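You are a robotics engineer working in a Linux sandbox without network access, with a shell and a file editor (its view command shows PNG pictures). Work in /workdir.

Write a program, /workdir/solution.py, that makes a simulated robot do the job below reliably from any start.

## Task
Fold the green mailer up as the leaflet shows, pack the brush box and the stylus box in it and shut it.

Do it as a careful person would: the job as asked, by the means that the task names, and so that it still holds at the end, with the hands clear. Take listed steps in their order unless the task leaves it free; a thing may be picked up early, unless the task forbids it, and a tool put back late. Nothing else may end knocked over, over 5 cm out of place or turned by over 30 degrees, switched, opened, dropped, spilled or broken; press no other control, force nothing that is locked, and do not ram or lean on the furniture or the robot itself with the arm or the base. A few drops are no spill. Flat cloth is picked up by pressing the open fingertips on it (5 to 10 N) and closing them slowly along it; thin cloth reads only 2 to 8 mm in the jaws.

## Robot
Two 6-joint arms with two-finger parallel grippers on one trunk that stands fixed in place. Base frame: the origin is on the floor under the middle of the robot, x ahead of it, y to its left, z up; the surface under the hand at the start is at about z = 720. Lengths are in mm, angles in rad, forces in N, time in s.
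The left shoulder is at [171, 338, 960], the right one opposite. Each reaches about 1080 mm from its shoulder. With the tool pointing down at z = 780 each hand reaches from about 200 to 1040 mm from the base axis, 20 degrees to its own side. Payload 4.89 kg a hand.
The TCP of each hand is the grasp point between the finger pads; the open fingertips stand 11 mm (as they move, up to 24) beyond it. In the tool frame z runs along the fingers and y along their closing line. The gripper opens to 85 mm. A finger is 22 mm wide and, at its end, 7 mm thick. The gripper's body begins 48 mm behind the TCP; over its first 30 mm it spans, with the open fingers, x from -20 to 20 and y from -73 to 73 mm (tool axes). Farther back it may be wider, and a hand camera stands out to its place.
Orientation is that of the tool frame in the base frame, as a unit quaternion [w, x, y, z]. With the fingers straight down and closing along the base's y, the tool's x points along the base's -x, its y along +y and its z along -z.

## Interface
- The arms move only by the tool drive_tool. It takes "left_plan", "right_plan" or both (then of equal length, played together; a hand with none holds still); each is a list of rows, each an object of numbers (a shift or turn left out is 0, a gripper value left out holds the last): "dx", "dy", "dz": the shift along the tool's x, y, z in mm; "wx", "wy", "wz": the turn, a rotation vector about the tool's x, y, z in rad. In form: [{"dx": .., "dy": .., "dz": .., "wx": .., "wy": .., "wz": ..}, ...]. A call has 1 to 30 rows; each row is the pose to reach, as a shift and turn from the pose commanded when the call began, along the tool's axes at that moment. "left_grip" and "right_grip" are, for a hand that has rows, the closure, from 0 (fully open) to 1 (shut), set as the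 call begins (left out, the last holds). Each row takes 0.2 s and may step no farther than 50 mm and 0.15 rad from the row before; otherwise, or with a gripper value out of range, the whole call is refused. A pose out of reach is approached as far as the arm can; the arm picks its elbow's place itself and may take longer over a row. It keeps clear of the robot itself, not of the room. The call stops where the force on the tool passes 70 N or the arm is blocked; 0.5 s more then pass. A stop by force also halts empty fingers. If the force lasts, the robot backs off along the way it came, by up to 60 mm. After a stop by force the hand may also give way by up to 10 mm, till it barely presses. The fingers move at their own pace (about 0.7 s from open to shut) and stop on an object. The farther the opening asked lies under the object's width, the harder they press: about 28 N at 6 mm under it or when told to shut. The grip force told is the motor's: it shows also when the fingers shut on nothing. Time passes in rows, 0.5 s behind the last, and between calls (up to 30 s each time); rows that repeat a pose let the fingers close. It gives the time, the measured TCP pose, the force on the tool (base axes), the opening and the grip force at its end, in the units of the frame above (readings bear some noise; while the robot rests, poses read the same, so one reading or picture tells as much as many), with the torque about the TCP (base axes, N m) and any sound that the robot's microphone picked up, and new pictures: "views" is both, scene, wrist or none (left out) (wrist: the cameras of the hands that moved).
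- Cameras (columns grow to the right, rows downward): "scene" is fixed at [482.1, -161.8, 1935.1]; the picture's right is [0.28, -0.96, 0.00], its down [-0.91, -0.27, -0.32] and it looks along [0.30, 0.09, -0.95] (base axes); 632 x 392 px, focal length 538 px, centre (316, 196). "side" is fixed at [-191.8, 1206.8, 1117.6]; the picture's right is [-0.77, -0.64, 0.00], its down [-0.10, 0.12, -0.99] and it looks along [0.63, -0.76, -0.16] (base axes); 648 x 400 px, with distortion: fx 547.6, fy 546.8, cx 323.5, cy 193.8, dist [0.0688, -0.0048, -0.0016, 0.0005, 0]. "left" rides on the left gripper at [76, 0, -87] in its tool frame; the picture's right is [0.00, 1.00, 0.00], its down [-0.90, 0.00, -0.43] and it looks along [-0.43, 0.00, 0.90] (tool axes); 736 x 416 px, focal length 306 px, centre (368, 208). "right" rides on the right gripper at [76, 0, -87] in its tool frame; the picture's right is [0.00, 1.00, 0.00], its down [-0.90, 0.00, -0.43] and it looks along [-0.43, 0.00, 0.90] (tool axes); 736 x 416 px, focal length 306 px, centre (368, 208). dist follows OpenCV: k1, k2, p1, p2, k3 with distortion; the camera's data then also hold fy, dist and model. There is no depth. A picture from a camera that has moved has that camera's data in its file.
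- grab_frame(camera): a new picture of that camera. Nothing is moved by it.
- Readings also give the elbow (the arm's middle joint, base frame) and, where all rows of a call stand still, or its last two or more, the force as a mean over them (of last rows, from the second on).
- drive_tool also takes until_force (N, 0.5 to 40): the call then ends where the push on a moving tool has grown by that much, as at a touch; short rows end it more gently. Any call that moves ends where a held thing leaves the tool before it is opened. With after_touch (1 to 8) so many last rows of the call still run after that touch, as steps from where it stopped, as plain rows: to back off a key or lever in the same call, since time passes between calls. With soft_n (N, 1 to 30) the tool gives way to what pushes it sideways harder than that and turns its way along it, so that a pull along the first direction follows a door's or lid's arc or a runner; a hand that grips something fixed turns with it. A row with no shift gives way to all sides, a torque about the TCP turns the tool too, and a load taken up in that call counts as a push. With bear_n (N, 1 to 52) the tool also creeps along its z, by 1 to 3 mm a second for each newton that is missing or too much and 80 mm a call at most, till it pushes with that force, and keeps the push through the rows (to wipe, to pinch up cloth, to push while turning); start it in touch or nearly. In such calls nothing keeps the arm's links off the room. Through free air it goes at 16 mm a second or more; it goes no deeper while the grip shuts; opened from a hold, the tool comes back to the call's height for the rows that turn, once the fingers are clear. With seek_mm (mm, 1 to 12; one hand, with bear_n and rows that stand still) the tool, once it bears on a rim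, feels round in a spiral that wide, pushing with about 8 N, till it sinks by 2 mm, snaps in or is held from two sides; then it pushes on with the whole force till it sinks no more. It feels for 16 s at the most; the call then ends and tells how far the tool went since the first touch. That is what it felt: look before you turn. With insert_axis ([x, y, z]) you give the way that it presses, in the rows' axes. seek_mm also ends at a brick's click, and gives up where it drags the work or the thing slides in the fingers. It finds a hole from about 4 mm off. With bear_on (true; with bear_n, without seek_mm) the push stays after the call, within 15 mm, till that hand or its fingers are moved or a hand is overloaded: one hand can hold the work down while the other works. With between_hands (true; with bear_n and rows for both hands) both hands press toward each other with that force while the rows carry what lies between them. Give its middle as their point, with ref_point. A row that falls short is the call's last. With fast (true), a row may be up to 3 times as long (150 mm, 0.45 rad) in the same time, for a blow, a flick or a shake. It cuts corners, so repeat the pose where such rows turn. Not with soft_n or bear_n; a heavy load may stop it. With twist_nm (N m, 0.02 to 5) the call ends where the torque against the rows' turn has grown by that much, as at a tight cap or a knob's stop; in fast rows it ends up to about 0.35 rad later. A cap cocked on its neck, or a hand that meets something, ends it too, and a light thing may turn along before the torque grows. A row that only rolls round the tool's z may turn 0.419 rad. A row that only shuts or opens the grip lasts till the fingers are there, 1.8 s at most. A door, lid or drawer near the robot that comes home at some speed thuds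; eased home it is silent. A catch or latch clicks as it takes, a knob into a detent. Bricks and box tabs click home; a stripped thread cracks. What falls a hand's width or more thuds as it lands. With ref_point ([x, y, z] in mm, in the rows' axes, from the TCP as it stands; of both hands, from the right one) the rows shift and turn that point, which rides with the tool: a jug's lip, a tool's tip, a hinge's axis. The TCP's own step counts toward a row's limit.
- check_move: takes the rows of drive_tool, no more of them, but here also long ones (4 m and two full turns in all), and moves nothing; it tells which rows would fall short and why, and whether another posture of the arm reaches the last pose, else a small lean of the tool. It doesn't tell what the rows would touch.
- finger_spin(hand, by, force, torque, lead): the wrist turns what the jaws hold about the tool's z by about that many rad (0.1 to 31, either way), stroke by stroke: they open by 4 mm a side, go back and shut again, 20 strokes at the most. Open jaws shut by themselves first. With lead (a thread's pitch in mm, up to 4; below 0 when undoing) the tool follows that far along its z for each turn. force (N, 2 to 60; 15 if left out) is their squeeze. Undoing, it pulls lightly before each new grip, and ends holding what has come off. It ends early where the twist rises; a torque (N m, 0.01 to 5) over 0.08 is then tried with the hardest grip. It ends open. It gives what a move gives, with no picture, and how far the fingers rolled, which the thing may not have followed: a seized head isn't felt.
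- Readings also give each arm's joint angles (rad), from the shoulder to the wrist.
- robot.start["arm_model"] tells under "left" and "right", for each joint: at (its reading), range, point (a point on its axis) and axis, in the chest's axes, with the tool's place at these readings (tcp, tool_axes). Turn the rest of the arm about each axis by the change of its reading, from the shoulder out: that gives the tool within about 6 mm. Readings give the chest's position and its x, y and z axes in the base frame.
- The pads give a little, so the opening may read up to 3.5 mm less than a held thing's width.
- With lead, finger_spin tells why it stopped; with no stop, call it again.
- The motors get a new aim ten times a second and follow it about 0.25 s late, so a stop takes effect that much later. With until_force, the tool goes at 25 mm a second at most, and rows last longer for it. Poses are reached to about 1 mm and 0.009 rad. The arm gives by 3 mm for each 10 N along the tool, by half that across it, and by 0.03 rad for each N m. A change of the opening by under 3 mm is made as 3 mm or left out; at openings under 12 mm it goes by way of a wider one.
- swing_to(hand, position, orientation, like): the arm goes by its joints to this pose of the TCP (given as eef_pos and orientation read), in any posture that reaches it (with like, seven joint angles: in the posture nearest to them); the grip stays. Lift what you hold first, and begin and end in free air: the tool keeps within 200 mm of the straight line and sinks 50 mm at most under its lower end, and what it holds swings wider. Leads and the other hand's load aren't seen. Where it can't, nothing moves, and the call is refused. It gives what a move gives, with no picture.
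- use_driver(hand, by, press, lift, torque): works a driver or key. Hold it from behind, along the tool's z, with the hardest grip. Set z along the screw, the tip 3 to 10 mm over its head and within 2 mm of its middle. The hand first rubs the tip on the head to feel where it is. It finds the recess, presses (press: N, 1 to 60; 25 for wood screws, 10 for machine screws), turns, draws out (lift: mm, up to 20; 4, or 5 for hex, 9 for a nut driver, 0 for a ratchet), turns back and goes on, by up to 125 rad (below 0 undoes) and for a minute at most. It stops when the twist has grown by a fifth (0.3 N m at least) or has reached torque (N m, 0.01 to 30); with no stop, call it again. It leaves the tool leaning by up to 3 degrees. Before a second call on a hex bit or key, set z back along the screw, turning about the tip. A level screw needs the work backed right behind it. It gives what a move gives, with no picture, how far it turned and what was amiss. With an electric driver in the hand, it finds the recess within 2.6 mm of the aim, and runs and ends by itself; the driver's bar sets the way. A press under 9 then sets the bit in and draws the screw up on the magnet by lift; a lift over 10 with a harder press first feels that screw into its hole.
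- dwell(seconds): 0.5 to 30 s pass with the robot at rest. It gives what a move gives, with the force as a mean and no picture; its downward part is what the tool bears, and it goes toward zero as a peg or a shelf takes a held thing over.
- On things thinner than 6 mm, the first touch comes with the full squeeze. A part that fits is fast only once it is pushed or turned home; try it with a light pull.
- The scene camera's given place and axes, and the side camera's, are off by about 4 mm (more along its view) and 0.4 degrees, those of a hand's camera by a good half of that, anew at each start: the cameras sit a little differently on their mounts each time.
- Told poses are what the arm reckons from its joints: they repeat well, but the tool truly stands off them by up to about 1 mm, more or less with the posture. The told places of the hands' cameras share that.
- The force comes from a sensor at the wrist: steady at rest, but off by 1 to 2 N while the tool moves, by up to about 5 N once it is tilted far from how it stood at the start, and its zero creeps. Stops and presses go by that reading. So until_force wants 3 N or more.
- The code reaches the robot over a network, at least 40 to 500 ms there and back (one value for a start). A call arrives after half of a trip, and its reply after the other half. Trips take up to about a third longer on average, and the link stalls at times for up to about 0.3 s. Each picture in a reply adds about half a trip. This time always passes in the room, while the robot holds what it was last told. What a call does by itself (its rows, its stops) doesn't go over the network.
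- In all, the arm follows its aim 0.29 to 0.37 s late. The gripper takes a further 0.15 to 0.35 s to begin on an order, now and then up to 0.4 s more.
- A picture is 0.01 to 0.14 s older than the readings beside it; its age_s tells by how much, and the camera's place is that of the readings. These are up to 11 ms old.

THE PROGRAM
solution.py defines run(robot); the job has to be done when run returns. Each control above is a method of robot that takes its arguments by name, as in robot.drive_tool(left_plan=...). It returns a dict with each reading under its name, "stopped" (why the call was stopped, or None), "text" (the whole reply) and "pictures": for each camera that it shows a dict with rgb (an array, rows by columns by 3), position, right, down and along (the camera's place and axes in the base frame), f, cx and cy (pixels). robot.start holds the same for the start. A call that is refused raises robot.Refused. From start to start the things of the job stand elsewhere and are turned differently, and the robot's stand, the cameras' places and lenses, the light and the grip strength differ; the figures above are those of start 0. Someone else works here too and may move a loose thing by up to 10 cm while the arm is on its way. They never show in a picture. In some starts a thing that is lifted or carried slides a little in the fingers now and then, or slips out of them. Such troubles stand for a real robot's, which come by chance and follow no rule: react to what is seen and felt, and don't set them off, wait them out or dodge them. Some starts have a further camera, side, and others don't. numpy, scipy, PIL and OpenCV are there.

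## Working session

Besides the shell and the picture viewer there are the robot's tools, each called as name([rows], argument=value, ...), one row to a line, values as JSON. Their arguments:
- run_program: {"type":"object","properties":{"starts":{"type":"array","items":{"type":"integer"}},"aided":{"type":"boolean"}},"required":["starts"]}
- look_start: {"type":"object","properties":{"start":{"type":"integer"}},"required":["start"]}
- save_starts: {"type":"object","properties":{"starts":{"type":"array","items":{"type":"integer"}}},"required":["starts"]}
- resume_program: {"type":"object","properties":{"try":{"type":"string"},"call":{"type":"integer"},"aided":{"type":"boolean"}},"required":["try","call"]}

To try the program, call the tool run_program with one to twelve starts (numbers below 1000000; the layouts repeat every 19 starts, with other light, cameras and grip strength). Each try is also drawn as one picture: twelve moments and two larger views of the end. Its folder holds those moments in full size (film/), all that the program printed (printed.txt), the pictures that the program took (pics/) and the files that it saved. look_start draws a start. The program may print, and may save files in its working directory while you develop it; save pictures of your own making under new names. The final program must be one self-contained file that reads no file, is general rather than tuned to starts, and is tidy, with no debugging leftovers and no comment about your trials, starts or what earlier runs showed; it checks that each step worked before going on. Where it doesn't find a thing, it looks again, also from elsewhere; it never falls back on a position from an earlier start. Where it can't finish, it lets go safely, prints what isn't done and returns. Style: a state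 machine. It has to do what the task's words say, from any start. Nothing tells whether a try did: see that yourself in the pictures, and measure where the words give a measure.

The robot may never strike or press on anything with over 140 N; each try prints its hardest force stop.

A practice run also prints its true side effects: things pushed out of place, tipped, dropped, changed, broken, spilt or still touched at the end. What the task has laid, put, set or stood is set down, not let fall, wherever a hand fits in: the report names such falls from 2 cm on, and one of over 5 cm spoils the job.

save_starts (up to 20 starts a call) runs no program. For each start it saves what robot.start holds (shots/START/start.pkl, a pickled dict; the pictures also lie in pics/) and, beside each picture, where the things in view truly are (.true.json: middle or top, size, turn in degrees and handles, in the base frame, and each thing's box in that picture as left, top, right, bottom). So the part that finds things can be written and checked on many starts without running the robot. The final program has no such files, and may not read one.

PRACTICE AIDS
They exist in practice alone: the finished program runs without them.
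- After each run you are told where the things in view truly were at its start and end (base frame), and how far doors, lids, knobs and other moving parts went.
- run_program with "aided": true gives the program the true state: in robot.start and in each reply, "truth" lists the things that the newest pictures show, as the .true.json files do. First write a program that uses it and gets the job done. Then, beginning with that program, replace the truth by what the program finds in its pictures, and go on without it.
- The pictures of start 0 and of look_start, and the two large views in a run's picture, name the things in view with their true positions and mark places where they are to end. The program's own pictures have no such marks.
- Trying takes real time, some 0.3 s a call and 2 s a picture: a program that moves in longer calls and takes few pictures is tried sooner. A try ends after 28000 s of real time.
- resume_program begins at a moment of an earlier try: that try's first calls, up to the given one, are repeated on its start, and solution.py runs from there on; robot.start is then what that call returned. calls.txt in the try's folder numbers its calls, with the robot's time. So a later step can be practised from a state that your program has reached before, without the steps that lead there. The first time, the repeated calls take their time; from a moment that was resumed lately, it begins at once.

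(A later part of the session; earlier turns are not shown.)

```bash
cd /workdir/dev; cat see.py arm.py
```

```text
# ---------------------------------------------------------------- seeing

def project(view, points):
    d = np.asarray(points, float) - view["position"]
    depth = np.maximum(d @ view["along"], 1.0)
    return np.stack([view["cx"] - 0.5 + view["f"] * (d @ view["right"]) / depth,
                     view["cy"] - 0.5 + view["f"] * (d @ view["down"]) / depth], -1)


def sample(image, pixels):
    """The image at a table of pixel places; not a number outside of it."""
    return cv2.remap(image.astype(np.float32), pixels.astype(np.float32), None, cv2.INTER_LINEAR, borderValue=(np.nan,) * 4)


def greenness(rgb):
    """About 1 on the green card, 0 on wood and on the card's cut edges."""
    r, g, b = np.moveaxis(cv2.GaussianBlur(rgb.astype(np.float32), (0, 0), 0.7), -1, 0)
    total = r + g + b + 20
    hue = (g - r) / total
    card = (hue > 0.04) & ((g - b) / total > 0.04)
    wood = (hue < -0.035) & ((r - b) / total > 0.11)
    high = np.median(hue[card]) if card.sum() > 200 else 0.15
    low = np.median(hue[wood]) if wood.sum() > 200 else -0.12
    level = np.clip((hue - low) / (high - low), 0, 1.1)
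    return np.where((g - b) / total < 0.015, np.minimum(level, 0.4), level)


def edge_samples(spacing=5.0):
    """Points along every panel's outline: panel, place, outward normal, whether the card is cut there."""
    rows = []
    for index, name in enumerate(PANELS):
        flat = np.array(PANELS[name][3], float)
        others = [np.array(p[3], np.float32) for n, p in PANELS.items() if n != name]
        sense = np.sign(cv2.contourArea(flat.astype(np.float32), True))
        for a, b in zip(flat, np.roll(flat, -1, 0)):
            length = np.linalg.norm(b - a)
            normal = sense * np.array([b[1] - a[1], a[0] - b[0]]) / length
            count = max(1, round(length / spacing))
            for s in (np.arange(count) + 0.5) / count:
                p = a + s * (b - a)
                cut = all(cv2.pointPolygonTest(o, tuple(p + 0.7 * normal), False) < 0 for o in others)
                rows.append([index, *p, *normal, cut])
    rows = np.array(rows)
    return rows[:, 0].astype(int), rows[:, 1:3], rows[:, 3:5], rows[:, 5] > 0


def panel_masks():
    masks = []
    for name in PANELS:
        mask = np.zeros((1200, 1200), np.uint8)
        cv2.fillPoly(mask, [np.round(outline(name)[:, :2] * 2 + 600).astype(np.int32)], 1)
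        masks.append(mask > 0)
    return masks


EDGE_PANEL, EDGE_POINT, EDGE_NORMAL, EDGE_CUT = edge_samples()
PANEL_MASKS = panel_masks()


def floor_pose(state):
    return shift(state["x"], state["y"], state["z"]) @ turn(UP, state["yaw"])


def placed_panels(state):
    floor = floor_pose(state)
    return np.array([floor @ t for t in panel_poses(state).values()])


def first_hit(panels, eye, points, skip=None):
    """How far before each point (mm) the line of sight first meets a panel; -inf where it meets none."""
    rays = points - eye
    length = np.linalg.norm(rays, axis=1)
    ahead = np.full(len(points), -np.inf)
    for index, (t, mask) in enumerate(zip(panels, PANEL_MASKS)):
        origin, way = (eye - t[:3, 3]) @ t[:3, :3], rays @ t[:3, :3]
        s = (MID - origin[2]) / np.where(abs(way[:, 2]) < 1e-6, 1e-6, way[:, 2])
        cell = np.clip((origin[:2] + s[:, None] * way[:, :2]) * 2 + 600.5, 0, 1199).astype(int)
        hit = mask[cell[:, 1], cell[:, 0]] & (s > 0)
        if skip is not None:
            hit &= skip != index
        ahead = np.where(hit, np.maximum(ahead, (1 - s) * length), ahead)
    return ahead


def corrected(view, state):
    """The view with its camera's mounting error, as far as the state knows it, taken out."""
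    error = np.array([state.get((view["camera"], i), 0.0) for i in range(6)])
    axes = np.column_stack([view["right"], view["down"], view["along"]])
    turned = axes @ Rotation.from_rotvec(np.radians(error[3:])).as_matrix()
    return dict(view, position=view["position"] + axes @ error[:3], right=turned[:, 0], down=turned[:, 1], along=turned[:, 2])


def edge_places(panels, chosen, faces):
    t = panels[EDGE_PANEL[chosen]]
    return np.einsum("nij,nj->ni", t[:, :3, :3], np.column_stack([EDGE_POINT[chosen], faces])) + t[:, :3, 3]


def match_edges(view, state, reach):
    """Pairs the model's edges that should show in a view with the nearest drop of green, within reach mm."""
    view, panels = corrected(view, state), placed_panels(state)
    t, eye = panels[EDGE_PANEL], view["position"]
    faces = np.where(np.einsum("ni,ni->n", eye - t[:, :3, 3], t[:, :3, 2]) > MID, CARD, 0.0)
    points = edge_places(panels, slice(None), faces)
    outward = np.einsum("nij,nj->ni", t[:, :3, :2], EDGE_NORMAL)
    pixels = project(view, points)
    along = project(view, points + np.cross(t[:, :3, 2], outward)) - pixels
    out = project(view, points + outward) - pixels
    normals = along[:, ::-1] * (1, -1) / (np.linalg.norm(along, axis=1, keepdims=True) + 1e-9)
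    normals *= np.sign(np.einsum("ni,ni->n", normals, out))[:, None]
    scale = view["f"] / np.maximum((points - eye) @ view["along"], 1.0)
    beyond = points + (normals[:, :1] * view["right"] + normals[:, 1:] * view["down"]) * (1.5 + 2 / scale[:, None])
    rim = np.einsum("ni,ni->n", project(view, edge_places(panels, slice(None), CARD - faces)) - pixels, normals)
    shows = (first_hit(panels, eye, beyond) == -np.inf) | (EDGE_CUT & (rim > 1.6))
    shows &= first_hit(panels, eye, points - outward, EDGE_PANEL) < 2.0
    shows &= first_hit(panels, eye, beyond, EDGE_PANEL) < 3.0
    shows &= np.einsum("ni,ni->n", out, normals) > 0.12 * scale
    shows &= np.isfinite(sample(view["green"], pixels[None])[0])
    chosen = np.flatnonzero(shows)
    if not len(chosen):
        return None
    pixels, normals, scale = pixels[chosen], normals[chosen], scale[chosen]
    limit = np.maximum(reach * scale, 2.0)
    steps = np.arange(-math.ceil(min(limit.max(), 40)) - 2, math.ceil(min(limit.max(), 40)) + 2.1, 0.5)
    profile = sample(view["green"], pixels[:, None] + steps[None, :, None] * normals[:, None])
    drop = np.nan_to_num(profile[:, :-4] - profile[:, 4:]) * (np.nan_to_num(np.fmax(profile[:, :-4], np.roll(profile, 2, 1)[:, :-4])) > 0.7)
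    steps = steps[2:-2]
    best = np.argmax(drop * np.clip(1.3 - 0.6 * (steps / limit[:, None]) ** 2, 0, 1) * (abs(steps) <= limit[:, None]), 1)
    near = np.clip(best[:, None] + np.arange(-2, 3), 0, len(steps) - 1)
    weights = np.maximum(np.take_along_axis(drop, near, 1), 1e-3) ** 3
    offset = (steps[near] * weights).sum(1) / weights.sum(1)
    found = weights[:, 2] > 0.16 ** 3
    return dict(expected=chosen, chosen=chosen[found], faces=faces[chosen][found], normals=normals[found],
                pixels=(pixels + offset[:, None] * normals)[found], scale=scale[found])


def fit(views, state, free, reaches=(10, 6, 4, 2.5, 2, 2)):
    """Moves the free values (name -> how far each may be off) till the model's edges lie on those seen.

    Returns the new state and, for each panel, how many of its edge points should show and how many agree."""
    state, names = dict(state), list(free)
    start = np.array([state.get(n, 0.0) for n in names])
    spread = np.array([free[n] for n in names], float)

    def misses(values, pairs):
        trial = {**state, **dict(zip(names, values))}
        panels = placed_panels(trial)
        return np.concatenate([np.einsum("ni,ni->n", project(corrected(v, trial), edge_places(panels, m["chosen"], m["faces"])) - m["pixels"], m["normals"])
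                               for v, m in pairs] + [np.zeros(0)])

    values = start.copy()
    for reach in reaches:
        pairs = [(v, m) for v in views if (m := match_edges(v, state, reach))]
        scale = np.concatenate([m["scale"] for _, m in pairs] + [np.zeros(0)])
        miss = misses(values, pairs)
        slopes = np.column_stack([(misses(values + 0.05 * e, pairs) - miss) / 0.05 for e in np.eye(len(names))])
        change = np.zeros(len(names))
        for _ in range(4):
            weight = 0.3 / (1 + ((miss + slopes @ change) / np.maximum(0.3 * reach * scale, 0.7)) ** 2)
            change = -np.linalg.solve(slopes.T @ (slopes * weight[:, None]) + np.diag(spread ** -2),
                                      slopes.T @ (miss * weight) + (values - start) * spread ** -2)
        values += change
        state.update(zip(names, map(float, values)))
    agree = abs(misses(values, pairs)) < np.maximum(1.5 * scale, 1.0)
    expected = np.bincount(np.concatenate([EDGE_PANEL[m["expected"]] for _, m in pairs] + [np.zeros(0, int)]), minlength=len(PANELS))
    agreed = np.bincount(np.concatenate([EDGE_PANEL[m["chosen"]] for _, m in pairs] + [np.zeros(0, int)])[agree], minlength=len(PANELS))
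    return state, dict(zip(PANELS, zip(expected.tolist(), agreed.tolist())))


def agreement(tally, names=PANELS):
    return sum(tally[n][1] for n in names) / max(sum(tally[n][0] for n in names), 1)


def search_blank(views, table):
    """The flat blank's rough pose, by trying every turn of its shape on a plan of the table."""
    cell, x0, y0 = 5.0, 250.0, -650.0
    x, y = np.meshgrid(np.arange(x0, 1350, cell), np.arange(y0, 650, cell))
    plane = np.stack([x, y, np.full_like(x, table + CARD)], -1)
    plan = np.clip(sum(np.nan_to_num(np.clip(4 * (sample(v["green"], project(v, plane)) - 0.5), -1, 1)) for v in views), -1, 1)
    best = (-1, None)
    for yaw in range(-180, 180, 4):
        shape = np.zeros((121, 121), np.uint8)
        for name in PANELS:
            cv2.fillPoly(shape, [np.round((apply(turn(UP, yaw), outline(name))[:, :2] / cell + 60) * 16).astype(np.int32)], 1, shift=4)
        pattern = 2.0 * shape - cv2.dilate(shape, np.ones((9, 9), np.uint8))
        score = cv2.filter2D(plan, -1, pattern.astype(np.float32), borderType=cv2.BORDER_CONSTANT) / abs(pattern).sum()
        row, column = np.unravel_index(score.argmax(), score.shape)
        if score[row, column] > best[0]:
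            best = (float(score[row, column]), dict(x=x0 + cell * column, y=y0 + cell * row, z=table, yaw=float(yaw)))
    return best


# ---------------------------------------------------------------- the arms

def tip_length(gap):
    """How far the fingertips stand beyond the TCP."""
    return 24.2 - 0.92 * (57.15 - math.sqrt(57.15 ** 2 - (gap / 2 - 5) ** 2))


def gripper_parts(gap):
    """The gripper as the corners of convex parts, in the tool frame."""
    tip, pad = tip_length(gap), gap / 2
    knuckle = (63 + 10 * gap / 85, -66 - 24 * gap / 85)

    def block(x, corners, x0=0.0):
        return np.array([(x0 + s * x, y, z) for s in (-1, 1) for y, z in corners], float)

    def drum(radius, near, far):
        return np.array([(radius * math.cos(a), radius * math.sin(a), z) for a in np.arange(16) * math.pi / 8 for z in (near, far)])

    finger = [block(11, [(pad, tip), (pad + 6.5, tip), (pad + 6.5, tip - 38), (pad, tip - 38)]),
              block(8.5, [(pad + 6, tip - 7.5), (pad + 12.5, tip - 7.5), (pad + 13, tip - 40), (pad + 6, tip - 40)]),
              block(13.5, [(pad + 1, tip - 38), (pad + 14, tip - 38), (pad + 30, tip - 53), (pad + 25, tip - 62), (pad + 1, tip - 52)]),
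              block(7, [(pad + 18, tip - 50), (pad + 30, tip - 50), knuckle, (40, -95), (25, -80)]),
              block(20, [(pad + 2, tip - 44), (pad + 14, tip - 48), (20, -90), (6, -85)])]
    return finger + [p * (1, -1, 1) for p in finger] + [
        block(16, [(-28, -49), (28, -49), (43, -85), (38, -106), (-38, -106), (-43, -85)]),
        drum(38, -103, -200), drum(52, -195, -295),
        block(12, [(-18, -84), (18, -84), (18, -124), (-18, -124)], -47),
        block(19, [(-16, -85), (16, -85), (16, -118), (-16, -118)], 82),
        block(17, [(-8, -103), (8, -103), (8, -128), (-8, -128)], 52)]


class Arm:
    """One arm's kinematics."""

    def __init__(self, model, chest):
        self.at, self.range = np.array(model["at"]), np.array(model["range"])
        self.joints = [i for i, axis in enumerate(model["axis"]) if any(axis)]
        self.axes, self.points = np.array(model["axis"]), np.array(model["point"]) + chest
        self.tool = pose(np.array(model["tcp"]) + chest, np.array(model["tool_axes"]).T)

    def forward(self, q):
        t, axes, points = np.eye(4), [], []
        for i in self.joints:
            axes.append(t[:3, :3] @ self.axes[i])
            points.append(apply(t, self.points[i]))
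            t = t @ turn(self.axes[i], math.degrees(q[i] - self.at[i]), self.points[i])
        return t @ self.tool, np.array(axes), np.array(points)

    def inverse(self, goal, q):
        """The joint angles for a pose, reached from q without a change of posture; None where there are none."""
        q = np.array(q, float)
        for _ in range(40):
            t, axes, points = self.forward(q)
            miss = np.r_[(goal[:3, 3] - t[:3, 3]) / 300, t[:3, :3] @ rotvec(t, goal)]
            if np.linalg.norm(miss) < 2e-3:
                return q
            slopes = np.vstack([np.cross(axes, t[:3, 3] - points).T / 300, axes.T])
            change = np.linalg.solve(slopes.T @ slopes + 1e-3 * np.eye(6), slopes.T @ miss)
            q[self.joints] += change * min(1.0, 0.4 / abs(change).max())
            q = np.clip(q, *self.range.T)
        return None
```

```bash
cd /workdir/dev; cat hand.py paths.py job.py
```

```text
# ---------------------------------------------------------------- hand poses

OUTWARD = {"left": 90.0, "right": -90.0}
SOFTNESS = 0.37


def heading(degrees):
    return np.array([math.cos(math.radians(degrees)), math.sin(math.radians(degrees)), 0.0])


def bearing(v):
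    return math.degrees(math.atan2(v[1], v[0]))


def wrap(degrees, middle=0.0):
    return (degrees - middle + 180) % 360 - 180 + middle


def stance(camera, lean=0.0, toward=0.0):
    """Fingers down with the camera on that bearing, then the hand leaned over toward a bearing."""
    return turn(heading(toward + 90), lean)[:3, :3] @ axes_of(-UP, heading(camera))


def tip_at(point, axes, gap=0.0, spot=(0.0, 0.0)):
    """The tool pose that has a spot (tool x, y) of the fingertips' end plane at a point."""
    return pose(np.asarray(point, float) - axes @ (*spot, tip_length(gap)), axes)


def tip_of(t, gap=0.0):
    return apply(t, (0, 0, tip_length(gap)))


def standing(x, y, height, axes):
    """Shut fingers over a place, their lowest corner at that height."""
    return tip_at((x, y, height + 11 * abs(axes[2, 0]) + 6.5 * abs(axes[2, 1])), axes)


def touching(point, normal, axes):
    """Shut fingertips against a face, in front of a point of it."""
    pads, backs = gripper_parts(0)[:2]
    corners = np.vstack([p[p[:, 2] > tip_length(0) - 8] * (1, s, 1) for p in (pads, backs) for s in (-1, 1)]) - (0, 0, tip_length(0))
    return tip_at(point - normal * (corners @ axes.T @ normal).min(), axes)


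def closure(gap):
    return float(np.clip(1 - gap / 85, 0, 1))


def pressed(t, newtons):
    """The command that bears straight down with that force, from a pose that just touches."""
    return raised(t, -SOFTNESS * newtons)


def raised(t, height):
    return shift(z=height) @ t


def passage(hand, a, b):
    """Poses from a to b that roll the wrist the way round that its joint allows."""
    def split(t):
        tilt = np.cross(-UP, t[:3, 2])
        tilt *= math.acos(np.clip(-t[2, 2], -1, 1)) / max(np.linalg.norm(tilt), 1e-9)
        camera = bearing(Rotation.from_rotvec(-tilt).apply(t[:3, 0]))
        return np.r_[tip_of(t), tilt, wrap(camera, OUTWARD[hand] * 1.65)]

    ends = split(a), split(b)
    way = []
    for s in np.linspace(0, 1, 2 + int(abs(ends[1][6] - ends[0][6]) // 45))[1:]:
        v = ends[0] + s * (ends[1] - ends[0])
        way.append(tip_at(v[:3], Rotation.from_rotvec(v[3:6]).as_matrix() @ stance(v[6])))
    return way


# ---------------------------------------------------------------- fingertip paths, in the mailer's frame

BACK_X, FRONT_X = -20.0, 50.0
WING_EDGE = (-92.0, 197.8)
FLAP_GAP = 72.0
LEADING = (-11, 0)


def on_panel(name, angles, x, y, z=0.0):
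    """Where a point of the flat blank is at these fold angles; z is 0 on the outside and CARD on the inside."""
    return apply(panel_poses(angles)[name], (x, y, z))


def sweep(first, last, step=8.0):
    return np.linspace(first, last, 2 + int(abs(last - first) // step))


def ramp(share, sideways=30.0):
    """The left hand's stance behind the lid: leaning away from it, and sideways toward its own shoulder."""
    return turn((1, 0, 0), -45 * share)[:3, :3] @ stance(90, sideways * share, 180)


def at_edge(panel, angles, point, outward, depth=0.0, lean=None):
    """Shut fingers with their tips' corner on a panel's cut edge, pressed that deep into it; upright unless leaned."""
    t = panel_poses(angles)[panel]
    lean = sum(angles.values()) if lean is None else lean
    return t @ tip_at((*point, 0.3) - depth * heading(outward), stance(outward, lean, outward), spot=LEADING)


def lid_edge(angle, depth):
    return at_edge("left wing", dict(lid=angle), WING_EDGE, 109, depth)


def front_edge(angle, depth):
    return at_edge("front", dict(front=angle), (FRONT_X, -LID_Y), -90, depth)


def side_edge(side):
    s = SIDES[side]
    return lambda angle, depth: at_edge(side + " inner", side_angles(side, angle, 0, 0), (s * END_X, -20), 90 - 90 * s, depth)


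def lid_push(angle, y=LID_Y + 7, bend=16.0):
    """The fingertips under the lid, near its left edge."""
    return tip_at(on_panel("lid", dict(back=angle, lid=bend), -67, y), ramp(1, 45), spot=LEADING)


def lid_scoop(rest):
    """Shut fingers come in under the raised far edge of the left wing, reach under the lid and slide down to its root."""
    first, last = pose(axes=stance(109, 28, 109)), pose(axes=ramp(1, 45))
    way = []
    for angle, share, under in ((0, 0, 0), (3, 0.25, 1), (6, 0.55, 4), (9, 0.85, 9), (11, 1, 15), (12, 1, 23)):
        edge = on_panel("lid", dict(back=angle, lid=rest + 0.65 * angle), *WING_EDGE)
        if not way:
            start = (edge[2] - 12) / math.cos(math.radians(28))
        way.append(tip_at(edge, blend(first, last, share)[:3, :3], spot=LEADING) @ shift(z=start + under))
    return [shift(*(16 * heading(109))) @ way[0]] + way + [lid_push(a, y, rest + b) for a, y, b in ((17, 165, 9), (25, 145, 11), (36, 128, 9), (50, 117, 4))]


def wall_push(name, angle):
    """The fingertips on the outside of the front or back wall, standing at that angle."""
    share = np.clip((170 - angle) / 48, 0, 1)
    if name == "back":
        return tip_at(on_panel(name, {name: angle}, BACK_X, WALL_Y + 47), ramp(share), spot=LEADING)
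    return tip_at(on_panel(name, {name: angle}, FRONT_X, -WALL_Y - 47), stance(-90, 5 + 30 * share, -90), spot=LEADING)


def flap_hold(side):
    """Open fingers standing on a flat side flap."""
    s = SIDES[side]
    return tip_at((s * 172, 0, CARD), stance(90 - 90 * s, 15, 90 - 90 * s), FLAP_GAP, (11, 0))


def look_pose(hand):
    """High on the hand's own side, with the whole mailer in the camera's view."""
    outward = -90 + 75 * SIDES[hand]
    return tip_at(110 * heading(outward) + 290 * UP, stance(outward, 26, outward))


def slanted(s, outward, backward):
    """The camera toward the front, the hand leaning out to its side and then toward the back."""
    return turn((1, 0, 0), -backward)[:3, :3] @ stance(-90, outward, 90 - 90 * s)


def ear_push(side, wall, angles, angle):
    """The fingertips low on the outside of an ear that stands at that angle."""
    s, w, name = SIDES[side], (1 if wall == "back" else -1), "%s %s ear" % (side, wall)
    panel = panel_poses({**angles, name: angle})[name]
    if wall == "back":
        axes, height = slanted(s, np.interp(angle, (40, 90, 158), (45, 38, 16)), np.interp(angle, (0, 50, 90, 158), (2, -10, -26, -32))), 15
    else:
        axes, height = slanted(s, 15, np.interp(angle, (60, 130), (-10, 0))), 26
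    t = touching(apply(panel, (s * (EAR_X + np.interp(angle, (30, 80), (41, 34))), w * (WALL_Y + height), 0)), -panel[:3, 2], axes)
    return raised(t, max(0.0, 6 - tip_of(t)[2] + 11 * abs(axes[2, 0]) + 6.5 * abs(axes[2, 1])))


def wall_grip(hand):
    """The fingers on both faces of the upright front wall, on the hand's own side of the notch."""
    s = SIDES[hand]
    return tip_at((33 * s, -WALL_Y, 32), stance(90 - 90 * s, 25, 90 - 90 * s))


def side_angles(side, outer, top, inner):
    return {side + " outer": outer, side + " top": top, side + " inner": inner}


ROLL_Y = -10.0
ROLL = ((47, 0, 45, 76), (70, 0, 45, 76), (90, 5, 45, 76), (90, 25, 45, 85), (90, 48, 43, 85), (90, 75, 33, 70),
        (90, 95, 22, 59), (90, 120, 10, 48), (90, 143, 2, 35), (90, 162, 0, 23), (90, 174, 0, 14), (90, 180, 0, 9.5))


def roll_over(side, outer, bend, lean, gap):
    """The inner finger on a side flap's inner wall, turned over by that bend; the outer finger backs the outer wall."""
    s, top = SIDES[side], min(bend, 90)
    panel = panel_poses(side_angles(side, outer, top, bend - top))[side + " inner"]
    axes = slanted(s, lean, -5)
    corners = np.array([(0, -np.sign(s * axes[0, 1]) * (gap / 2 + y), z) for y, z in ((0, 0), (6.5, 0), (12.5, -7.5))]) @ axes.T
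    nearest = corners[np.argmax(corners @ panel[:3, 2] + (1e-3, 0, 0))]
    return tip_at(apply(panel, (s * (INNER_X + 42), ROLL_Y, 0)) - nearest, axes, gap)


def wall_top(side):
    """Shut fingers upright on the top of a side wall."""
    return tip_at((SIDES[side] * 84, -8, 63), slanted(SIDES[side], 0, -12))


def ridge(side):
    """Shut fingers on the top of a side wall, clear of the lid and its wing."""
    s = SIDES[side]
    return tip_at((s * 95, -4, 59.5), turn((1, 0, 0), -4)[:3, :3] @ stance(90 - 90 * s, 15, 90 - 90 * s))


def wing_grip(side, back, lid, wing):
    """The fingers on both faces of a wing, pointing along the lid toward its root."""
    s = SIDES[side]
    panel = panel_poses({"back": back, "lid": lid, side + " wing": wing})[side + " wing"]
    return panel @ tip_at((s * (WING_X + 28), LID_Y + 64, MID), axes_of((0, -1, 0), (s, 0, 0)))


def tuck_grip(back, lid, tuck):
    """The fingers on both faces of the tuck, from its left edge, the hand raised enough to keep the forearm off the table."""
    panel = panel_poses(dict(back=back, lid=lid, tuck=tuck))["tuck"]
    along = turn((0, 1, 0), 21)[:3, 0]
    return tip_at(apply(panel, (-65, TUCK_Y + 36, MID)) + 8 * along, axes_of(along, np.cross(along, panel[:3, 2])))


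STRADDLE = 42.0


def straddle(back, lid, tuck, lean, gap=STRADDLE):
    """The front finger on the outside of the tuck, the other over the lid, the hand leaning to the front."""
    point = on_panel("tuck", dict(back=back, lid=lid, tuck=tuck), -25, TUCK_Y + 34)
    return tip_at(point, stance(180, lean, -90), gap, (0, -gap / 2))


def overhead(t):
    return raised(t, max(0.0, 245 - tip_of(t)[2]))


def behind(name):
    """Where the fingers come down clear of a wall that leans outward."""
    return shift(y=105) @ wall_push(name, 55) if name == "back" else shift(y=-30) @ wall_push(name, 21)


def aside(side, t):
    """Out beside the ears and wings, where the fingers can rise freely."""
    return tip_at((SIDES[side] * 178, tip_of(t)[1], 40), slanted(SIDES[side], 15, -12))


# ---------------------------------------------------------------- the job

TABLE = 720.0
WORK_PLACE, WORK_YAW, TURNING_PLACE = (680.0, -20.0), -55.0, (715.0, -20.0)
CAGE_RANGE = 70.0


class Job(Rig):
    def __init__(self, robot, model):
        super().__init__(robot)
        chest = np.array(robot.start["chest position"])
        self.arms = {h: Arm(model[h], chest) for h in HANDS}
        self.box = dict(x=0.0, y=0.0, z=TABLE, yaw=0.0)
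        self.level = {h: None for h in HANDS}
        self.keep = 0.575

    def floor(self, hand=None):
        """The mailer's frame, at the height at which this hand feels the table."""
        return floor_pose(dict(self.box, z=self.level.get(hand) or self.box["z"]))

    def views(self, *cameras):
        """The newest pictures of these cameras, with the grippers blanked out."""
        found = []
        for camera in cameras:
            view = dict((self.last.get("pictures") or {}).get(camera) or self.robot.grab_frame(camera=camera)["pictures"][camera], camera=camera)
            hidden = np.zeros(view["rgb"].shape[:2], np.uint8)
            for hand in HANDS:
                for part in gripper_parts(self.gap(hand))[:11 if hand == camera else None]:
                    corners = apply(self.measured(hand), part)
                    if ((corners - view["position"]) @ view["along"]).min() > 5:
                        cv2.fillConvexPoly(hidden, cv2.convexHull(project(view, corners).astype(np.int32)), 1)
            hidden = cv2.dilate(hidden, np.ones((7, 7), np.uint8)) > 0
            found.append(dict(view, hidden=hidden, green=np.where(hidden, np.nan, greenness(view["rgb"]))))
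        return found

    def travel(self, left=None, right=None, **options):
        """Moves through free air by the given poses."""
        ways = {}
        for hand, goals in zip(HANDS, (left, right)):
            if goals is not None:
                goals = [self.aim[hand]] + ([goals] if isinstance(goals, np.ndarray) else list(goals))
                ways[hand] = [passage(hand, a, b) for a, b in zip(goals, goals[1:])]
        for legs in zip(*ways.values()):
            count = max(map(len, legs))
            for leg in legs:
                leg += [leg[-1]] * (count - len(leg))
        return self.move(**{h: sum(legs, []) for h, legs in ways.items()}, step=45, swing=0.14, **options)

    def reaches(self, hand, t):
        q = self.arms[hand].inverse(t, self.last[hand + "_joint angles"])
        return q is not None and q[3] > 0.3

    def within_reach(self, hand, build):
        """build(lean, toward) with the least lean toward the shoulder that brings the pose within reach."""
        for lean in range(0, 50, 4):
            t = build(lean, bearing(self.arms[hand].points[0] - build(0, 0)[:3, 3]))
            if self.reaches(hand, t):
                return t
        raise Trouble("a place is out of the %s hand's reach" % hand)

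    def touch_table(self, hand):
        """Lowers shut fingers till they touch, and notes the table's height."""
        self.move(**{hand: raised(self.aim[hand], -16)}, step=1.5, until_force=3)
        if not self.last["stopped"]:
            raise Trouble("the table was not felt")
        t = self.measured(hand)
        self.level[hand] = tip_of(t)[2] - 11 * abs(t[2, 0]) - 6.5 * abs(t[2, 1])

    # ------------------------------------------------------------ the flat blank

    def cage_pose(self, hand, frame, corner, play, height):
        sx, sy = corner
        x, y, _ = apply(frame, (sx * (144 + play), sy * (59.3 + play), 0))
        camera = bearing(sx * frame[:3, 0])
        return self.within_reach(hand, lambda lean, toward: standing(x, y, (self.level[hand] or TABLE) + height, stance(camera, lean, toward)))

    def cage_plan(self, rest):
        """The opposite corners to push the blank by, and how far they let it turn."""
        options = []
        for corner in ((1, 1), (1, -1), (-1, 1), (-1, -1)):
            off = wrap(self.box["yaw"] + bearing((corner[0] * 144, corner[1] * 59.3)) - 90)
            if abs(off) <= CAGE_RANGE:
                swing = float(np.clip(rest, -CAGE_RANGE - off, CAGE_RANGE - off))
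                last = swing == rest
                options.append((abs(swing) - 0.01 * last * max(abs(off), abs(off + swing)), corner, swing))
        _, corner, swing = max(options)
        return {"left": corner, "right": (-corner[0], -corner[1])}, swing

    def fit_blank(self, views, slack=15.0, reaches=(15, 10, 6, 4, 2.5, 2), cameras=()):
        free = dict(x=slack, y=slack, yaw=slack / 2)
        free.update({(c, i): 1.5 if i < 3 else 0.2 for c in cameras for i in range(6)})
        self.box, tally = fit(views, self.box, free, reaches)
        return agreement(tally)

    def shift_blank(self):
        rest = wrap(WORK_YAW - self.box["yaw"])
        corners, swing = self.cage_plan(rest)
        self.travel(**{h: [raised(self.aim[h], max(0, 830 - tip_of(self.aim[h])[2])), self.cage_pose(h, self.floor(), corners[h], 8, 110)] for h in HANDS},
                    left_grip=1, right_grip=1, rest=1, views="wrist")
        print("hover", self.fit_blank(self.views(*HANDS)), self.box)
        frame = self.floor()
        self.move(**{h: self.cage_pose(h, frame, corners[h], 8, 8 if self.level[h] is None else 4) for h in HANDS})
        for hand in HANDS:
            if self.level[hand] is None:
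                self.touch_table(hand)
        yaw, place = self.box["yaw"], np.array([self.box["x"], self.box["y"]])
        middle = np.array(TURNING_PLACE)
        frames = [shift(*(place + s * (middle - place))) @ turn(UP, yaw) for s in np.linspace(0, 1, 5)]
        frames += [shift(*middle) @ turn(UP, yaw + s * swing) for s in np.linspace(0, 1, 2 + int(abs(swing) // 6))[1:]]
        if swing == rest:
            frames.append(shift(*WORK_PLACE) @ turn(UP, WORK_YAW))
        self.move(**{h: [self.cage_pose(h, frame, corners[h], play, -0.3) for play in (8, 1.5)] for h in HANDS}, step=4)
        show(self, "caged")
        self.move(**{h: [self.cage_pose(h, f, corners[h], 1.5, -0.3) for f in frames] for h in HANDS}, step=16, rest=1)
        show(self, "moved")
        self.box.update(x=frames[-1][0, 3], y=frames[-1][1, 3], yaw=wrap(yaw + swing))
        self.move(**{h: [self.cage_pose(h, frames[-1], corners[h], *p) for p in ((4, 3), (8, 110))] for h in HANDS})
        return swing == rest

    def calibrate(self):
        views = []
        for left, right in (((-60, 150, 100), (60, -110, -80)), ((-140, 20, 180), (140, 20, 0)), ((-100, -70, 250), (110, 130, 40))):
            self.travel(**{h: self.floor() @ tip_at((x, y, 120), stance(c)) for h, (x, y, c) in zip(HANDS, (left, right))}, rest=2, views="wrist")
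            show(self, "cal")
            views += self.views(*HANDS)
        self.box["z"] = float(np.mean(list(self.level.values())))
        print("cal", self.fit_blank(views, cameras=HANDS, reaches=(10, 6, 4, 3, 2, 2, 1.5)), self.box)
```

```bash
cd /workdir/dev; cat fold.py dbg.py st7.py e8.py
```

```text
    # ------------------------------------------------------------ folding

    def go(self, **ways):
        """travel(), with poses in the mailer's frame."""
        return self.travel(**self.framed(ways))

    def work(self, **ways):
        """move(), with poses in the mailer's frame."""
        return self.move(**self.framed(ways))

    def framed(self, ways):
        return {k: list(self.floor(k) @ np.reshape(v, (-1, 4, 4))) if k in HANDS else v for k, v in ways.items()}

    def local(self, hand):
        return np.linalg.inv(self.floor(hand)) @ self.aim[hand]

    def press(self, hand, t, newtons=25.0):
        """Sets the fingertips down at a touching pose and bears on it with that force."""
        self.work(**{hand: raised(t, 6)}, rest=2)
        idle = self.force(hand)[2]
        self.work(**{hand: [t, pressed(t, newtons)]}, step=5, rest=2)
        for _ in range(3):
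            missing = newtons - (self.force(hand)[2] - idle)
            if abs(missing) < 0.25 * newtons:
                return
            self.move(**{hand: pressed(self.aim[hand], min(missing, 12.0))}, step=5, rest=2)
        raise Trouble("the %s hand finds nothing firm to hold down" % hand)

    def enter(self, **ways):
        """Comes down from above on the first of each hand's poses."""
        return self.go(**{k: [overhead(v[0])] + v if k in HANDS else v for k, v in ways.items()})

    def leave(self, **ways):
        """Goes by each hand's poses, then straight up, and looks at the mailer."""
        self.go(**{k: v + [overhead((v or [self.local(k)])[-1]), look_pose(k)] if k in HANDS else v for k, v in ways.items()}, rest=2, views="wrist")
        hands = [h for h in HANDS if h in ways]
        for hand in hands:
            off = (self.measured(hand) - self.aim[hand])[:3, 3]
            print("      off", hand, off, np.degrees(rotvec(self.measured(hand), self.aim[hand])))
            if np.linalg.norm(off) > 1.2:
                self.sync(hand)
        self.look(*hands)

    def look(self, *hands):
        free = dict(x=3.0, y=3.0, yaw=1.5)
        free.update({n: 4.0 for n in PANELS if n in self.box})
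        self.box, self.tally = fit(self.views(*hands), self.box, free, (10, 7, 5, 3, 2, 2))
        dev_look(self, hands)

    def hold_down(self, hand, t, newtons=25.0, gap=0.0):
        self.enter(**{hand: [raised(t, 20)], hand + "_grip": closure(gap)})
        self.press(hand, t, newtons)

    def grip_front(self, hand):
        t = wall_grip(hand)
        self.enter(**{hand: [t @ shift(z=-50), t], hand + "_grip": closure(30)}, rest=1)
        self.work(**{hand: t, hand + "_grip": 1}, rest=6)
        self.work(**{hand: pressed(t, 8)}, rest=1)
        sh(self, "grip", [hand])

    def free_front(self, hand):
        t = wall_grip(hand)
        self.work(**{hand: t, hand + "_grip": closure(30)}, rest=4)
        return [t @ shift(z=-50)]

    def lift_edge(self, hand, edge, angle, seconds, newtons=10.0):
        """Butts the fingertips against a flat panel's cut edge and carries it up by friction, so that it stays raised."""
        beside = edge(0, -8)
        self.enter(**{hand: [raised(beside, 20), raised(beside, 5)], hand + "_grip": 1}, rest=3)
        idle = self.force(hand)
        table = 0.0
        for _ in range(3):
            table -= 2.8
            self.work(**{hand: raised(beside, table)}, step=4, rest=3)
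            borne = (self.force(hand) - idle)[2]
            sh(self, "table %.1f %.1f" % (table, borne), [hand])
            if borne > 3:
                break
        else:
            raise Trouble("the table was not felt")
        table += SOFTNESS * (borne - 2.0)
        self.work(**{hand: raised(beside, table)}, rest=1)
        depth, hold = SOFTNESS * newtons, self.local(OTHER[hand])
        for _ in range(5):
            brace = shift(*(0.45 * depth * beside[:3, 0])) @ hold
            self.work(**{hand: raised(edge(0, depth), table), OTHER[hand]: brace}, step=4, rest=3)
            push = (self.force(hand) - idle) @ self.aim[hand][:3, 0]
            sh(self, "edge %.1f %.1f" % (depth, push), [hand])
            if push > 0.85 * newtons:
                break
            depth += min(0.45 * (newtons - push), 3.0)
        else:
            raise Trouble("the edge of the card was not felt")
        way = [raised(edge(a, depth), table) for a in sweep(0, angle, 5)[1:]]
        self.work(**{hand: way[:1]}, step=2.5)
        for t in way[1:] if SLOW else ():
            self.work(**{hand: t}, step=5, rest=1); dev_peek(self, hand)
        if not SLOW:
            self.work(**{hand: way[1:]}, step=5, rest=1)
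        self.last = self.robot.dwell(seconds=seconds)
        dev_peek(self, hand)
        return [edge(angle, -6), shift(*(14 * beside[:3, 0])) @ edge(0.6 * angle, -6)]

    def bend(self, hand, push, angle, seconds=8.0):
        """Folds a panel far over, holds it so that the crease sets, and lets it come back."""
        self.work(**{hand: [push(a) for a in angle]}, step=15, rest=1)
        self.last = self.robot.dwell(seconds=seconds)
        dev_peek(self, hand)

    def lift_back(self):
        hold = standing(-25, -24, CARD, stance(0, 48, -90))
        self.hold_down("right", hold, 30)
        away = self.lift_edge("left", lid_edge, 36, 5, 12)
        way = lid_scoop(14)
        self.work(left=away + way[:1], step=20); dev_peek(self, "left")
        for t in way[1:] if SLOW else ():
            self.work(left=t, step=10, rest=1); dev_peek(self, "left")
        if not SLOW:
            self.work(left=way[1:], step=10)
        self.bend("left", lid_push, sweep(62, 105, 12))
        self.box.update(back=105 * self.keep, lid=15.0, tuck=0.0)
        self.work(left=[lid_push(a) for a in (90, 70, 50)] + [shift(-90, 60) @ lid_push(50)])
        self.leave(left=[], right=[raised(hold, 30)])

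    def lift_front(self, angle):
        hold = standing(5, 24, CARD, slanted(-1, 35, -3))
        self.enter(left=[hold @ shift(z=-90), hold @ shift(z=-20)], left_grip=1)
        self.press("left", hold, 42)
        away = self.lift_edge("right", front_edge, 62, 3, 21)
        self.work(right=away + [behind("front")], step=20); dev_peek(self, "right")
        self.bend("right", lambda a: wall_push("front", a), sweep(21, angle, 12))
        self.box.update(front=angle * self.keep)
        self.work(right=[wall_push("front", a) for a in sweep(angle, 70, 15)[1:]] + [behind("front")])
        self.leave(left=[raised(hold, 5), hold @ shift(z=-90)], right=[])

    def set_back(self, angle):
        self.hold_down('right', flap_hold('right'), 35, FLAP_GAP)
        self.enter(left=[behind("back")], left_grip=1)
        self.bend("left", lambda a: wall_push("back", a), sweep(55, angle, 12))
        self.box["back"] = angle * self.keep
        self.work(left=[wall_push("back", a) for a in sweep(angle, 70, 15)[1:]] + [behind("back")])
        self.leave(left=[], right=[raised(flap_hold('right'), 20)])

    def set_ear(self, side, wall, angle):
        name = "%s %s ear" % (side, wall)
        start = self.box.get(name, 0.0) - 20

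        def push(a):
            return ear_push(side, wall, self.box, a)
        self.enter(**{side: [aside(side, push(start)), push(start)], side + "_grip": 1})
        self.bend(side, push, sweep(start, angle, 12))
        self.work(**{side: [push(a) for a in sweep(angle, 65, 15)[1:]]}, step=20)
        self.box[name] = angle * self.keep
        self.leave(**{side: [aside(side, push(65))]})

    def lift_side(self, side):
        away = self.lift_edge(side, side_edge(side), 86, 5, 8.5)
        self.box.update(side_angles(side, 86 * self.keep, 0.0, 0.0))
        self.leave(**{side: away[:1]})

    def roll_side(self, side):
        way = [roll_over(side, *stage) for stage in ROLL]
        self.enter(**{side: [shift(SIDES[side] * 35) @ way[0], way[0]], side + "_grip": closure(ROLL[0][3])})
        for stage, t, after in zip(ROLL, way, way[1:] + way[-1:]):
            gap = stage[3] if stage[3] > 10 else 3
            self.work(**{side: [t, t, t, after], side + "_grip": closure(gap)}, step=12, rest=1)
            if gap < 50: dev_peek(self, side)
        self.work(**{side: way[-1], side + "_grip": closure(32)}, rest=4); dev_peek(self, side)
        self.box.update(side_angles(side, 90.0, 90.0, 90.0))
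        self.leave(**{side: [raised(way[-1], 60)]})

    def seat(self, side):
        self.hold_down(side, wall_top(side), 20)
        dev_peek(self, side)
        self.leave(**{side: [raised(wall_top(side), 20)]})

    def fold_wings(self):
        back, lid = self.box["back"], self.box["lid"]
        upright, lowered, eased = min(lid, 95 - back), 146 - back, 131 - back

        def both(*stages, away=0.0, newtons=0.0):
            return {h: [pressed(wing_grip(h, back, *stage) @ shift(z=-away), newtons) for stage in stages] for h in HANDS}

        def grips(gap):
            return {h + "_grip": closure(gap) for h in HANDS}
        self.enter(**{h: both((lid, 0), away=45)[h] + both((lid, 0))[h] for h in HANDS}, **grips(30), rest=1)
        self.work(**both((lid, 0)), **grips(0), rest=6)
        self.work(**both((lid, 0), (upright, 0), newtons=7), step=4, rest=1)
        sh(self, "upright"); dev_peek(self, "left")
        self.work(**both(*((upright, w) for w in sweep(0, 92, 6)), newtons=7), rest=1)
        sh(self, "folded"); dev_peek(self, "left")
        self.work(**both(*((a, 92) for a in sweep(upright, lowered, 4)), newtons=3), rest=1)
        sh(self, "lowered"); dev_peek(self, "left")
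        self.last = self.robot.dwell(seconds=8)
        self.work(**both(*((a, 92) for a in sweep(lowered, eased, 4)), (eased, 87)), rest=2)
        sh(self, "eased"); dev_peek(self, "left")
        self.work(**both((eased, 87)), **grips(44), rest=5)
        dev_peek(self, "left")
        self.box.update({"lid": eased - 4, "left wing": 88.0, "right wing": 88.0})
        self.leave(**both((eased, 87), away=110))

    def fold_tuck(self):
        back, lid = self.box["back"], self.box["lid"]
        hold = ridge("right")
        self.enter(right=[hold @ shift(z=-70), hold @ shift(z=-12)], right_grip=1)
        self.press("right", hold, 20)
        sh(self, "held")
        t = tuck_grip(back, lid, 0)
        self.go(left=[raised(t @ shift(z=-50), 80), t @ shift(z=-50), t], left_grip=closure(30), rest=1)
        sh(self, "around")
        self.work(left=t, left_grip=1, rest=6)
        sh(self, "pinched"); dev_peek(self, "left")
        self.work(left=[tuck_grip(back, lid, a) for a in sweep(0, 88, 6)], rest=1)
        sh(self, "bent"); dev_peek(self, "left")
        self.last = self.robot.dwell(seconds=5)
        self.work(left=[tuck_grip(back, lid, a) for a in sweep(88, 50, 7)])
        t = tuck_grip(back, lid, 50)
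        self.work(left=t, left_grip=closure(16), rest=4)
        self.box["tuck"] = 50.0
        self.leave(left=[t @ shift(z=-50), raised(t @ shift(z=-50), 80)])

    def shut_lid(self):
        back, lid, tuck = self.box["back"], self.box["lid"], self.box["tuck"]
        lean = back + lid - 126
        way = [straddle(back, lid, a, lean + 11) for a in sweep(tuck - 15, 108, 8)]
        self.enter(left=[raised(way[0], 15)], left_grip=closure(STRADDLE))
        self.work(left=way, step=8, rest=1)
        sh(self, "tucked"); dev_peek(self, "left")
        self.work(left=[straddle(back, a, 108, back + a - 126) for a in sweep(lid, 156 - back, 4)], step=8, rest=1)
        sh(self, "entered"); dev_peek(self, "left")
        self.leave(left=[self.local("left") @ shift(z=-40)])
        top = standing(-25, -35, 61, stance(180))
        self.enter(left=[raised(top, 55)], left_grip=1)
        self.work(left=[raised(top, 20), top], step=5, rest=1)
        sh(self, "shut"); dev_peek(self, "left")
        self.work(left=[raised(top, -6)], step=3, rest=1)
        sh(self, "home"); dev_peek(self, "left")
        self.last = self.robot.dwell(seconds=5)
        self.box.update(lid=180 - back, tuck=88.0)
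        self.leave(left=[raised(top, 30)], right=[ridge("right") @ shift(z=-70)])
        self.last = self.robot.dwell(seconds=20)
        dev_peek(self, "left")
np.set_printoptions(precision=1, suppress=True, linewidth=200)
SHORT = {"front wall": "F", "back wall": "B", "left front ear": "lfe", "right front ear": "rfe", "left back ear": "lbe", "right back ear": "rbe", "left outer wall": "lo", "right outer wall": "ro", "left wall top": "lt", "right wall top": "rt", "left inner wall": "li", "right inner wall": "ri", "lid": "lid", "tuck flap": "tuck", "left lid wing": "lw", "right lid wing": "rw"}
def truth_of(r):
    t = r.get("truth") or []
    if isinstance(t, dict): t = t.get("things", [])
    return {x["name"]: x for x in t}
def tstr(r):
    T = truth_of(r); s = ""
    if "green mailer" in T: m = T["green mailer"]; s += f"M{[round(x) for x in m['centre']]} yaw{m['yaw']:.0f} t{m['tilt']} "
    return s + " ".join(f"{v}={T['green mailer '+k]['now']:.0f}" for k, v in SHORT.items() if "green mailer " + k in T and abs(T['green mailer '+k]['now']) > 0.7)
def true_M(r):
    m = truth_of(r)["green mailer"]
    return shift(m["centre"][0], m["centre"][1], 720) @ turn(UP, m["yaw"])
def show(g, tag, hands=HANDS, M=None, tip=24):
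    s = f"[{g.last['time_s']:.0f}] {tag}:"
    Mi = np.eye(4) if M is None else np.linalg.inv(M)
    for h in hands:
        s += f" {h[0].upper()} p{apply(Mi @ g.measured(h), [0,0,tip])} f{Mi[:3,:3] @ g.force(h)} g{g.gap(h):.1f}"
    if g.last.get("stopped"): s += " STOP " + str(g.last["stopped"])[:130]
    for l in g.last["text"].split("\n"):
        if any(w in l for w in ("reach", "sound", "click", "thud", "heard", "short")): s += " | " + l[:150]
    if g.last.get("pictures"): s += "\n      " + tstr(g.last)
    print(s)
def tip(p, z=(0,0,-1), x=(-1,0,0), d=24):
    A = axes_of(z, x)
    return pose(np.asarray(p, float) - d * A[:, 2], A)
CAM = pose((76,0,-87), axes_of([-0.4315,0,0.9021],[-0.9021,0,-0.4315]))
def campose(c, target, down):
    return pose(c, axes_of(np.array(target,float)-c, down)) @ np.linalg.inv(CAM)
def lean(deg, az):
    a, t = math.radians(az), math.radians(deg)
    return np.array([-math.sin(t)*math.cos(a), -math.sin(t)*math.sin(a), -math.cos(t)])
class Spy:
    def __init__(s, robot):
        s._r = robot; s.start = robot.start; s.Refused = robot.Refused; s._seen = None
    def __getattr__(s, name):
        def call(**k):
            r = getattr(s._r, name)(**k)
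            keys = {l.split(":")[0] for l in r["text"].split("\n")}
            known = ("left", "right", "time", "chest", "elbow", "stopped", "picture", "truth", "camera", "taken", "hardest", "stops so")
            for l in r["text"].split("\n"):
                if l.strip() and (not l.startswith(known) or any(w in l for w in ("sound", "click", "thud", "heard"))): print("   >>", name, "%.1f" % r.get("time_s", -1), l[:160])
            return r
        return call
import pickle as _pk
TNAME = {"front": "front wall", "back": "back wall", "lid": "lid", "tuck": "tuck flap"}
for _s in HANDS:
    TNAME.update({_s + " front ear": _s + " front ear", _s + " back ear": _s + " back ear", _s + " outer": _s + " outer wall", _s + " top": _s + " wall top", _s + " inner": _s + " inner wall", _s + " wing": _s + " lid wing"})
TRUST = True
def true_state(r, old):
    T = truth_of(r); st = {}
    for n, t in TNAME.items():
        if "green mailer " + t in T: st[n] = T["green mailer " + t]["now"]
    if "green mailer" in T:
        m = T["green mailer"]; A = [(0, 0)]; B = [m["centre"][:2]]; P = panel_poses({**old, **st})
        for n, t in TNAME.items():
            if n in st and " ear" not in n and "wing" not in n:
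                A.append(apply(P[n], (*PANELS[n][1], MID))[:2]); B.append(T["green mailer " + t]["pivot"][:2])
        A, B = np.array(A, float), np.array(B, float); a, b = A - A.mean(0), B - B.mean(0)
        yaw = math.degrees(math.atan2((a[:, 0] * b[:, 1] - a[:, 1] * b[:, 0]).sum(), (a * b).sum())) if len(A) > 3 else m["yaw"]
        c = B.mean(0) - turn(UP, yaw)[:2, :2] @ A.mean(0)
        st.update(x=c[0], y=c[1], yaw=yaw)
    return st
def dev_look(g, hands):
    st = true_state(g.last, g.box)
    if not st: return
    _pk.dump((g.views(*hands), dict(g.box), st), open("look_%04d.pkl" % g.last["time_s"], "wb"))
    print(f"[{g.last['time_s']:.0f}] look {agreement(g.tally):.2f}", " ".join(f"{SHORT.get(TNAME.get(k), k)}={v:.1f}({g.box.get(k, 0) - v:+.1f})" for k, v in st.items() if k in g.box or abs(v) > 1.5))
    if TRUST: g.box.update({k: v for k, v in st.items() if k in g.box and k in TNAME})
def dev_peek(g, hand):
    txt = g.last["text"]
    r = g.robot.grab_frame(camera="scene")
    T = truth_of(r)
    if LIDPEEK:
        for c in ("left", "right"):
            if not all("green mailer " + k in T for k in ("lid", "tuck flap", "left lid wing")): T.update(truth_of(g.robot.grab_frame(camera=c)))
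        T = {k: v for k, v in T.items() if not any(w in k for w in ("ear", "outer", "inner", "wall top"))}
    sh(g, "", [hand]); print("      ", tstr({"truth": list(T.values())}))
def resumed7(robot):
    g = Job(Spy(robot), robot.start["arm_model"])
    g.box = {'x': 685.49, 'y': -16.23, 'z': 719.33, 'yaw': -53.33}
    for c, e in (('left', (-1.07,1.48,0.99,0.006,-0.236,0.129)), ('right', (0.92,-2.56,-1.48,-0.09,-0.132,-0.063))):
        g.box.update({(c, i): v for i, v in enumerate(e)})
    g.level = {'left': 719.78, 'right': 718.88}
    return g
def sh(g, tag, hands=HANDS):
    show(g, tag, hands, g.floor())
SLOW = False
LIDPEEK = True
def run(robot):
    g = resumed7(robot); g.box.update({'x': 683.4, 'y': -15.0, 'yaw': -52.6, 'back': 90, 'lid': 40.5, 'tuck': 0, 'front': 90, 'left wing': 88, 'right wing': 88})
    for s in HANDS:
        g.box.update(side_angles(s, 90.0, 90.0, 90.0)); g.box.update({s + ' front ear': 90, s + ' back ear': 90})
    g.fold_tuck()
    g.shut_lid()
```

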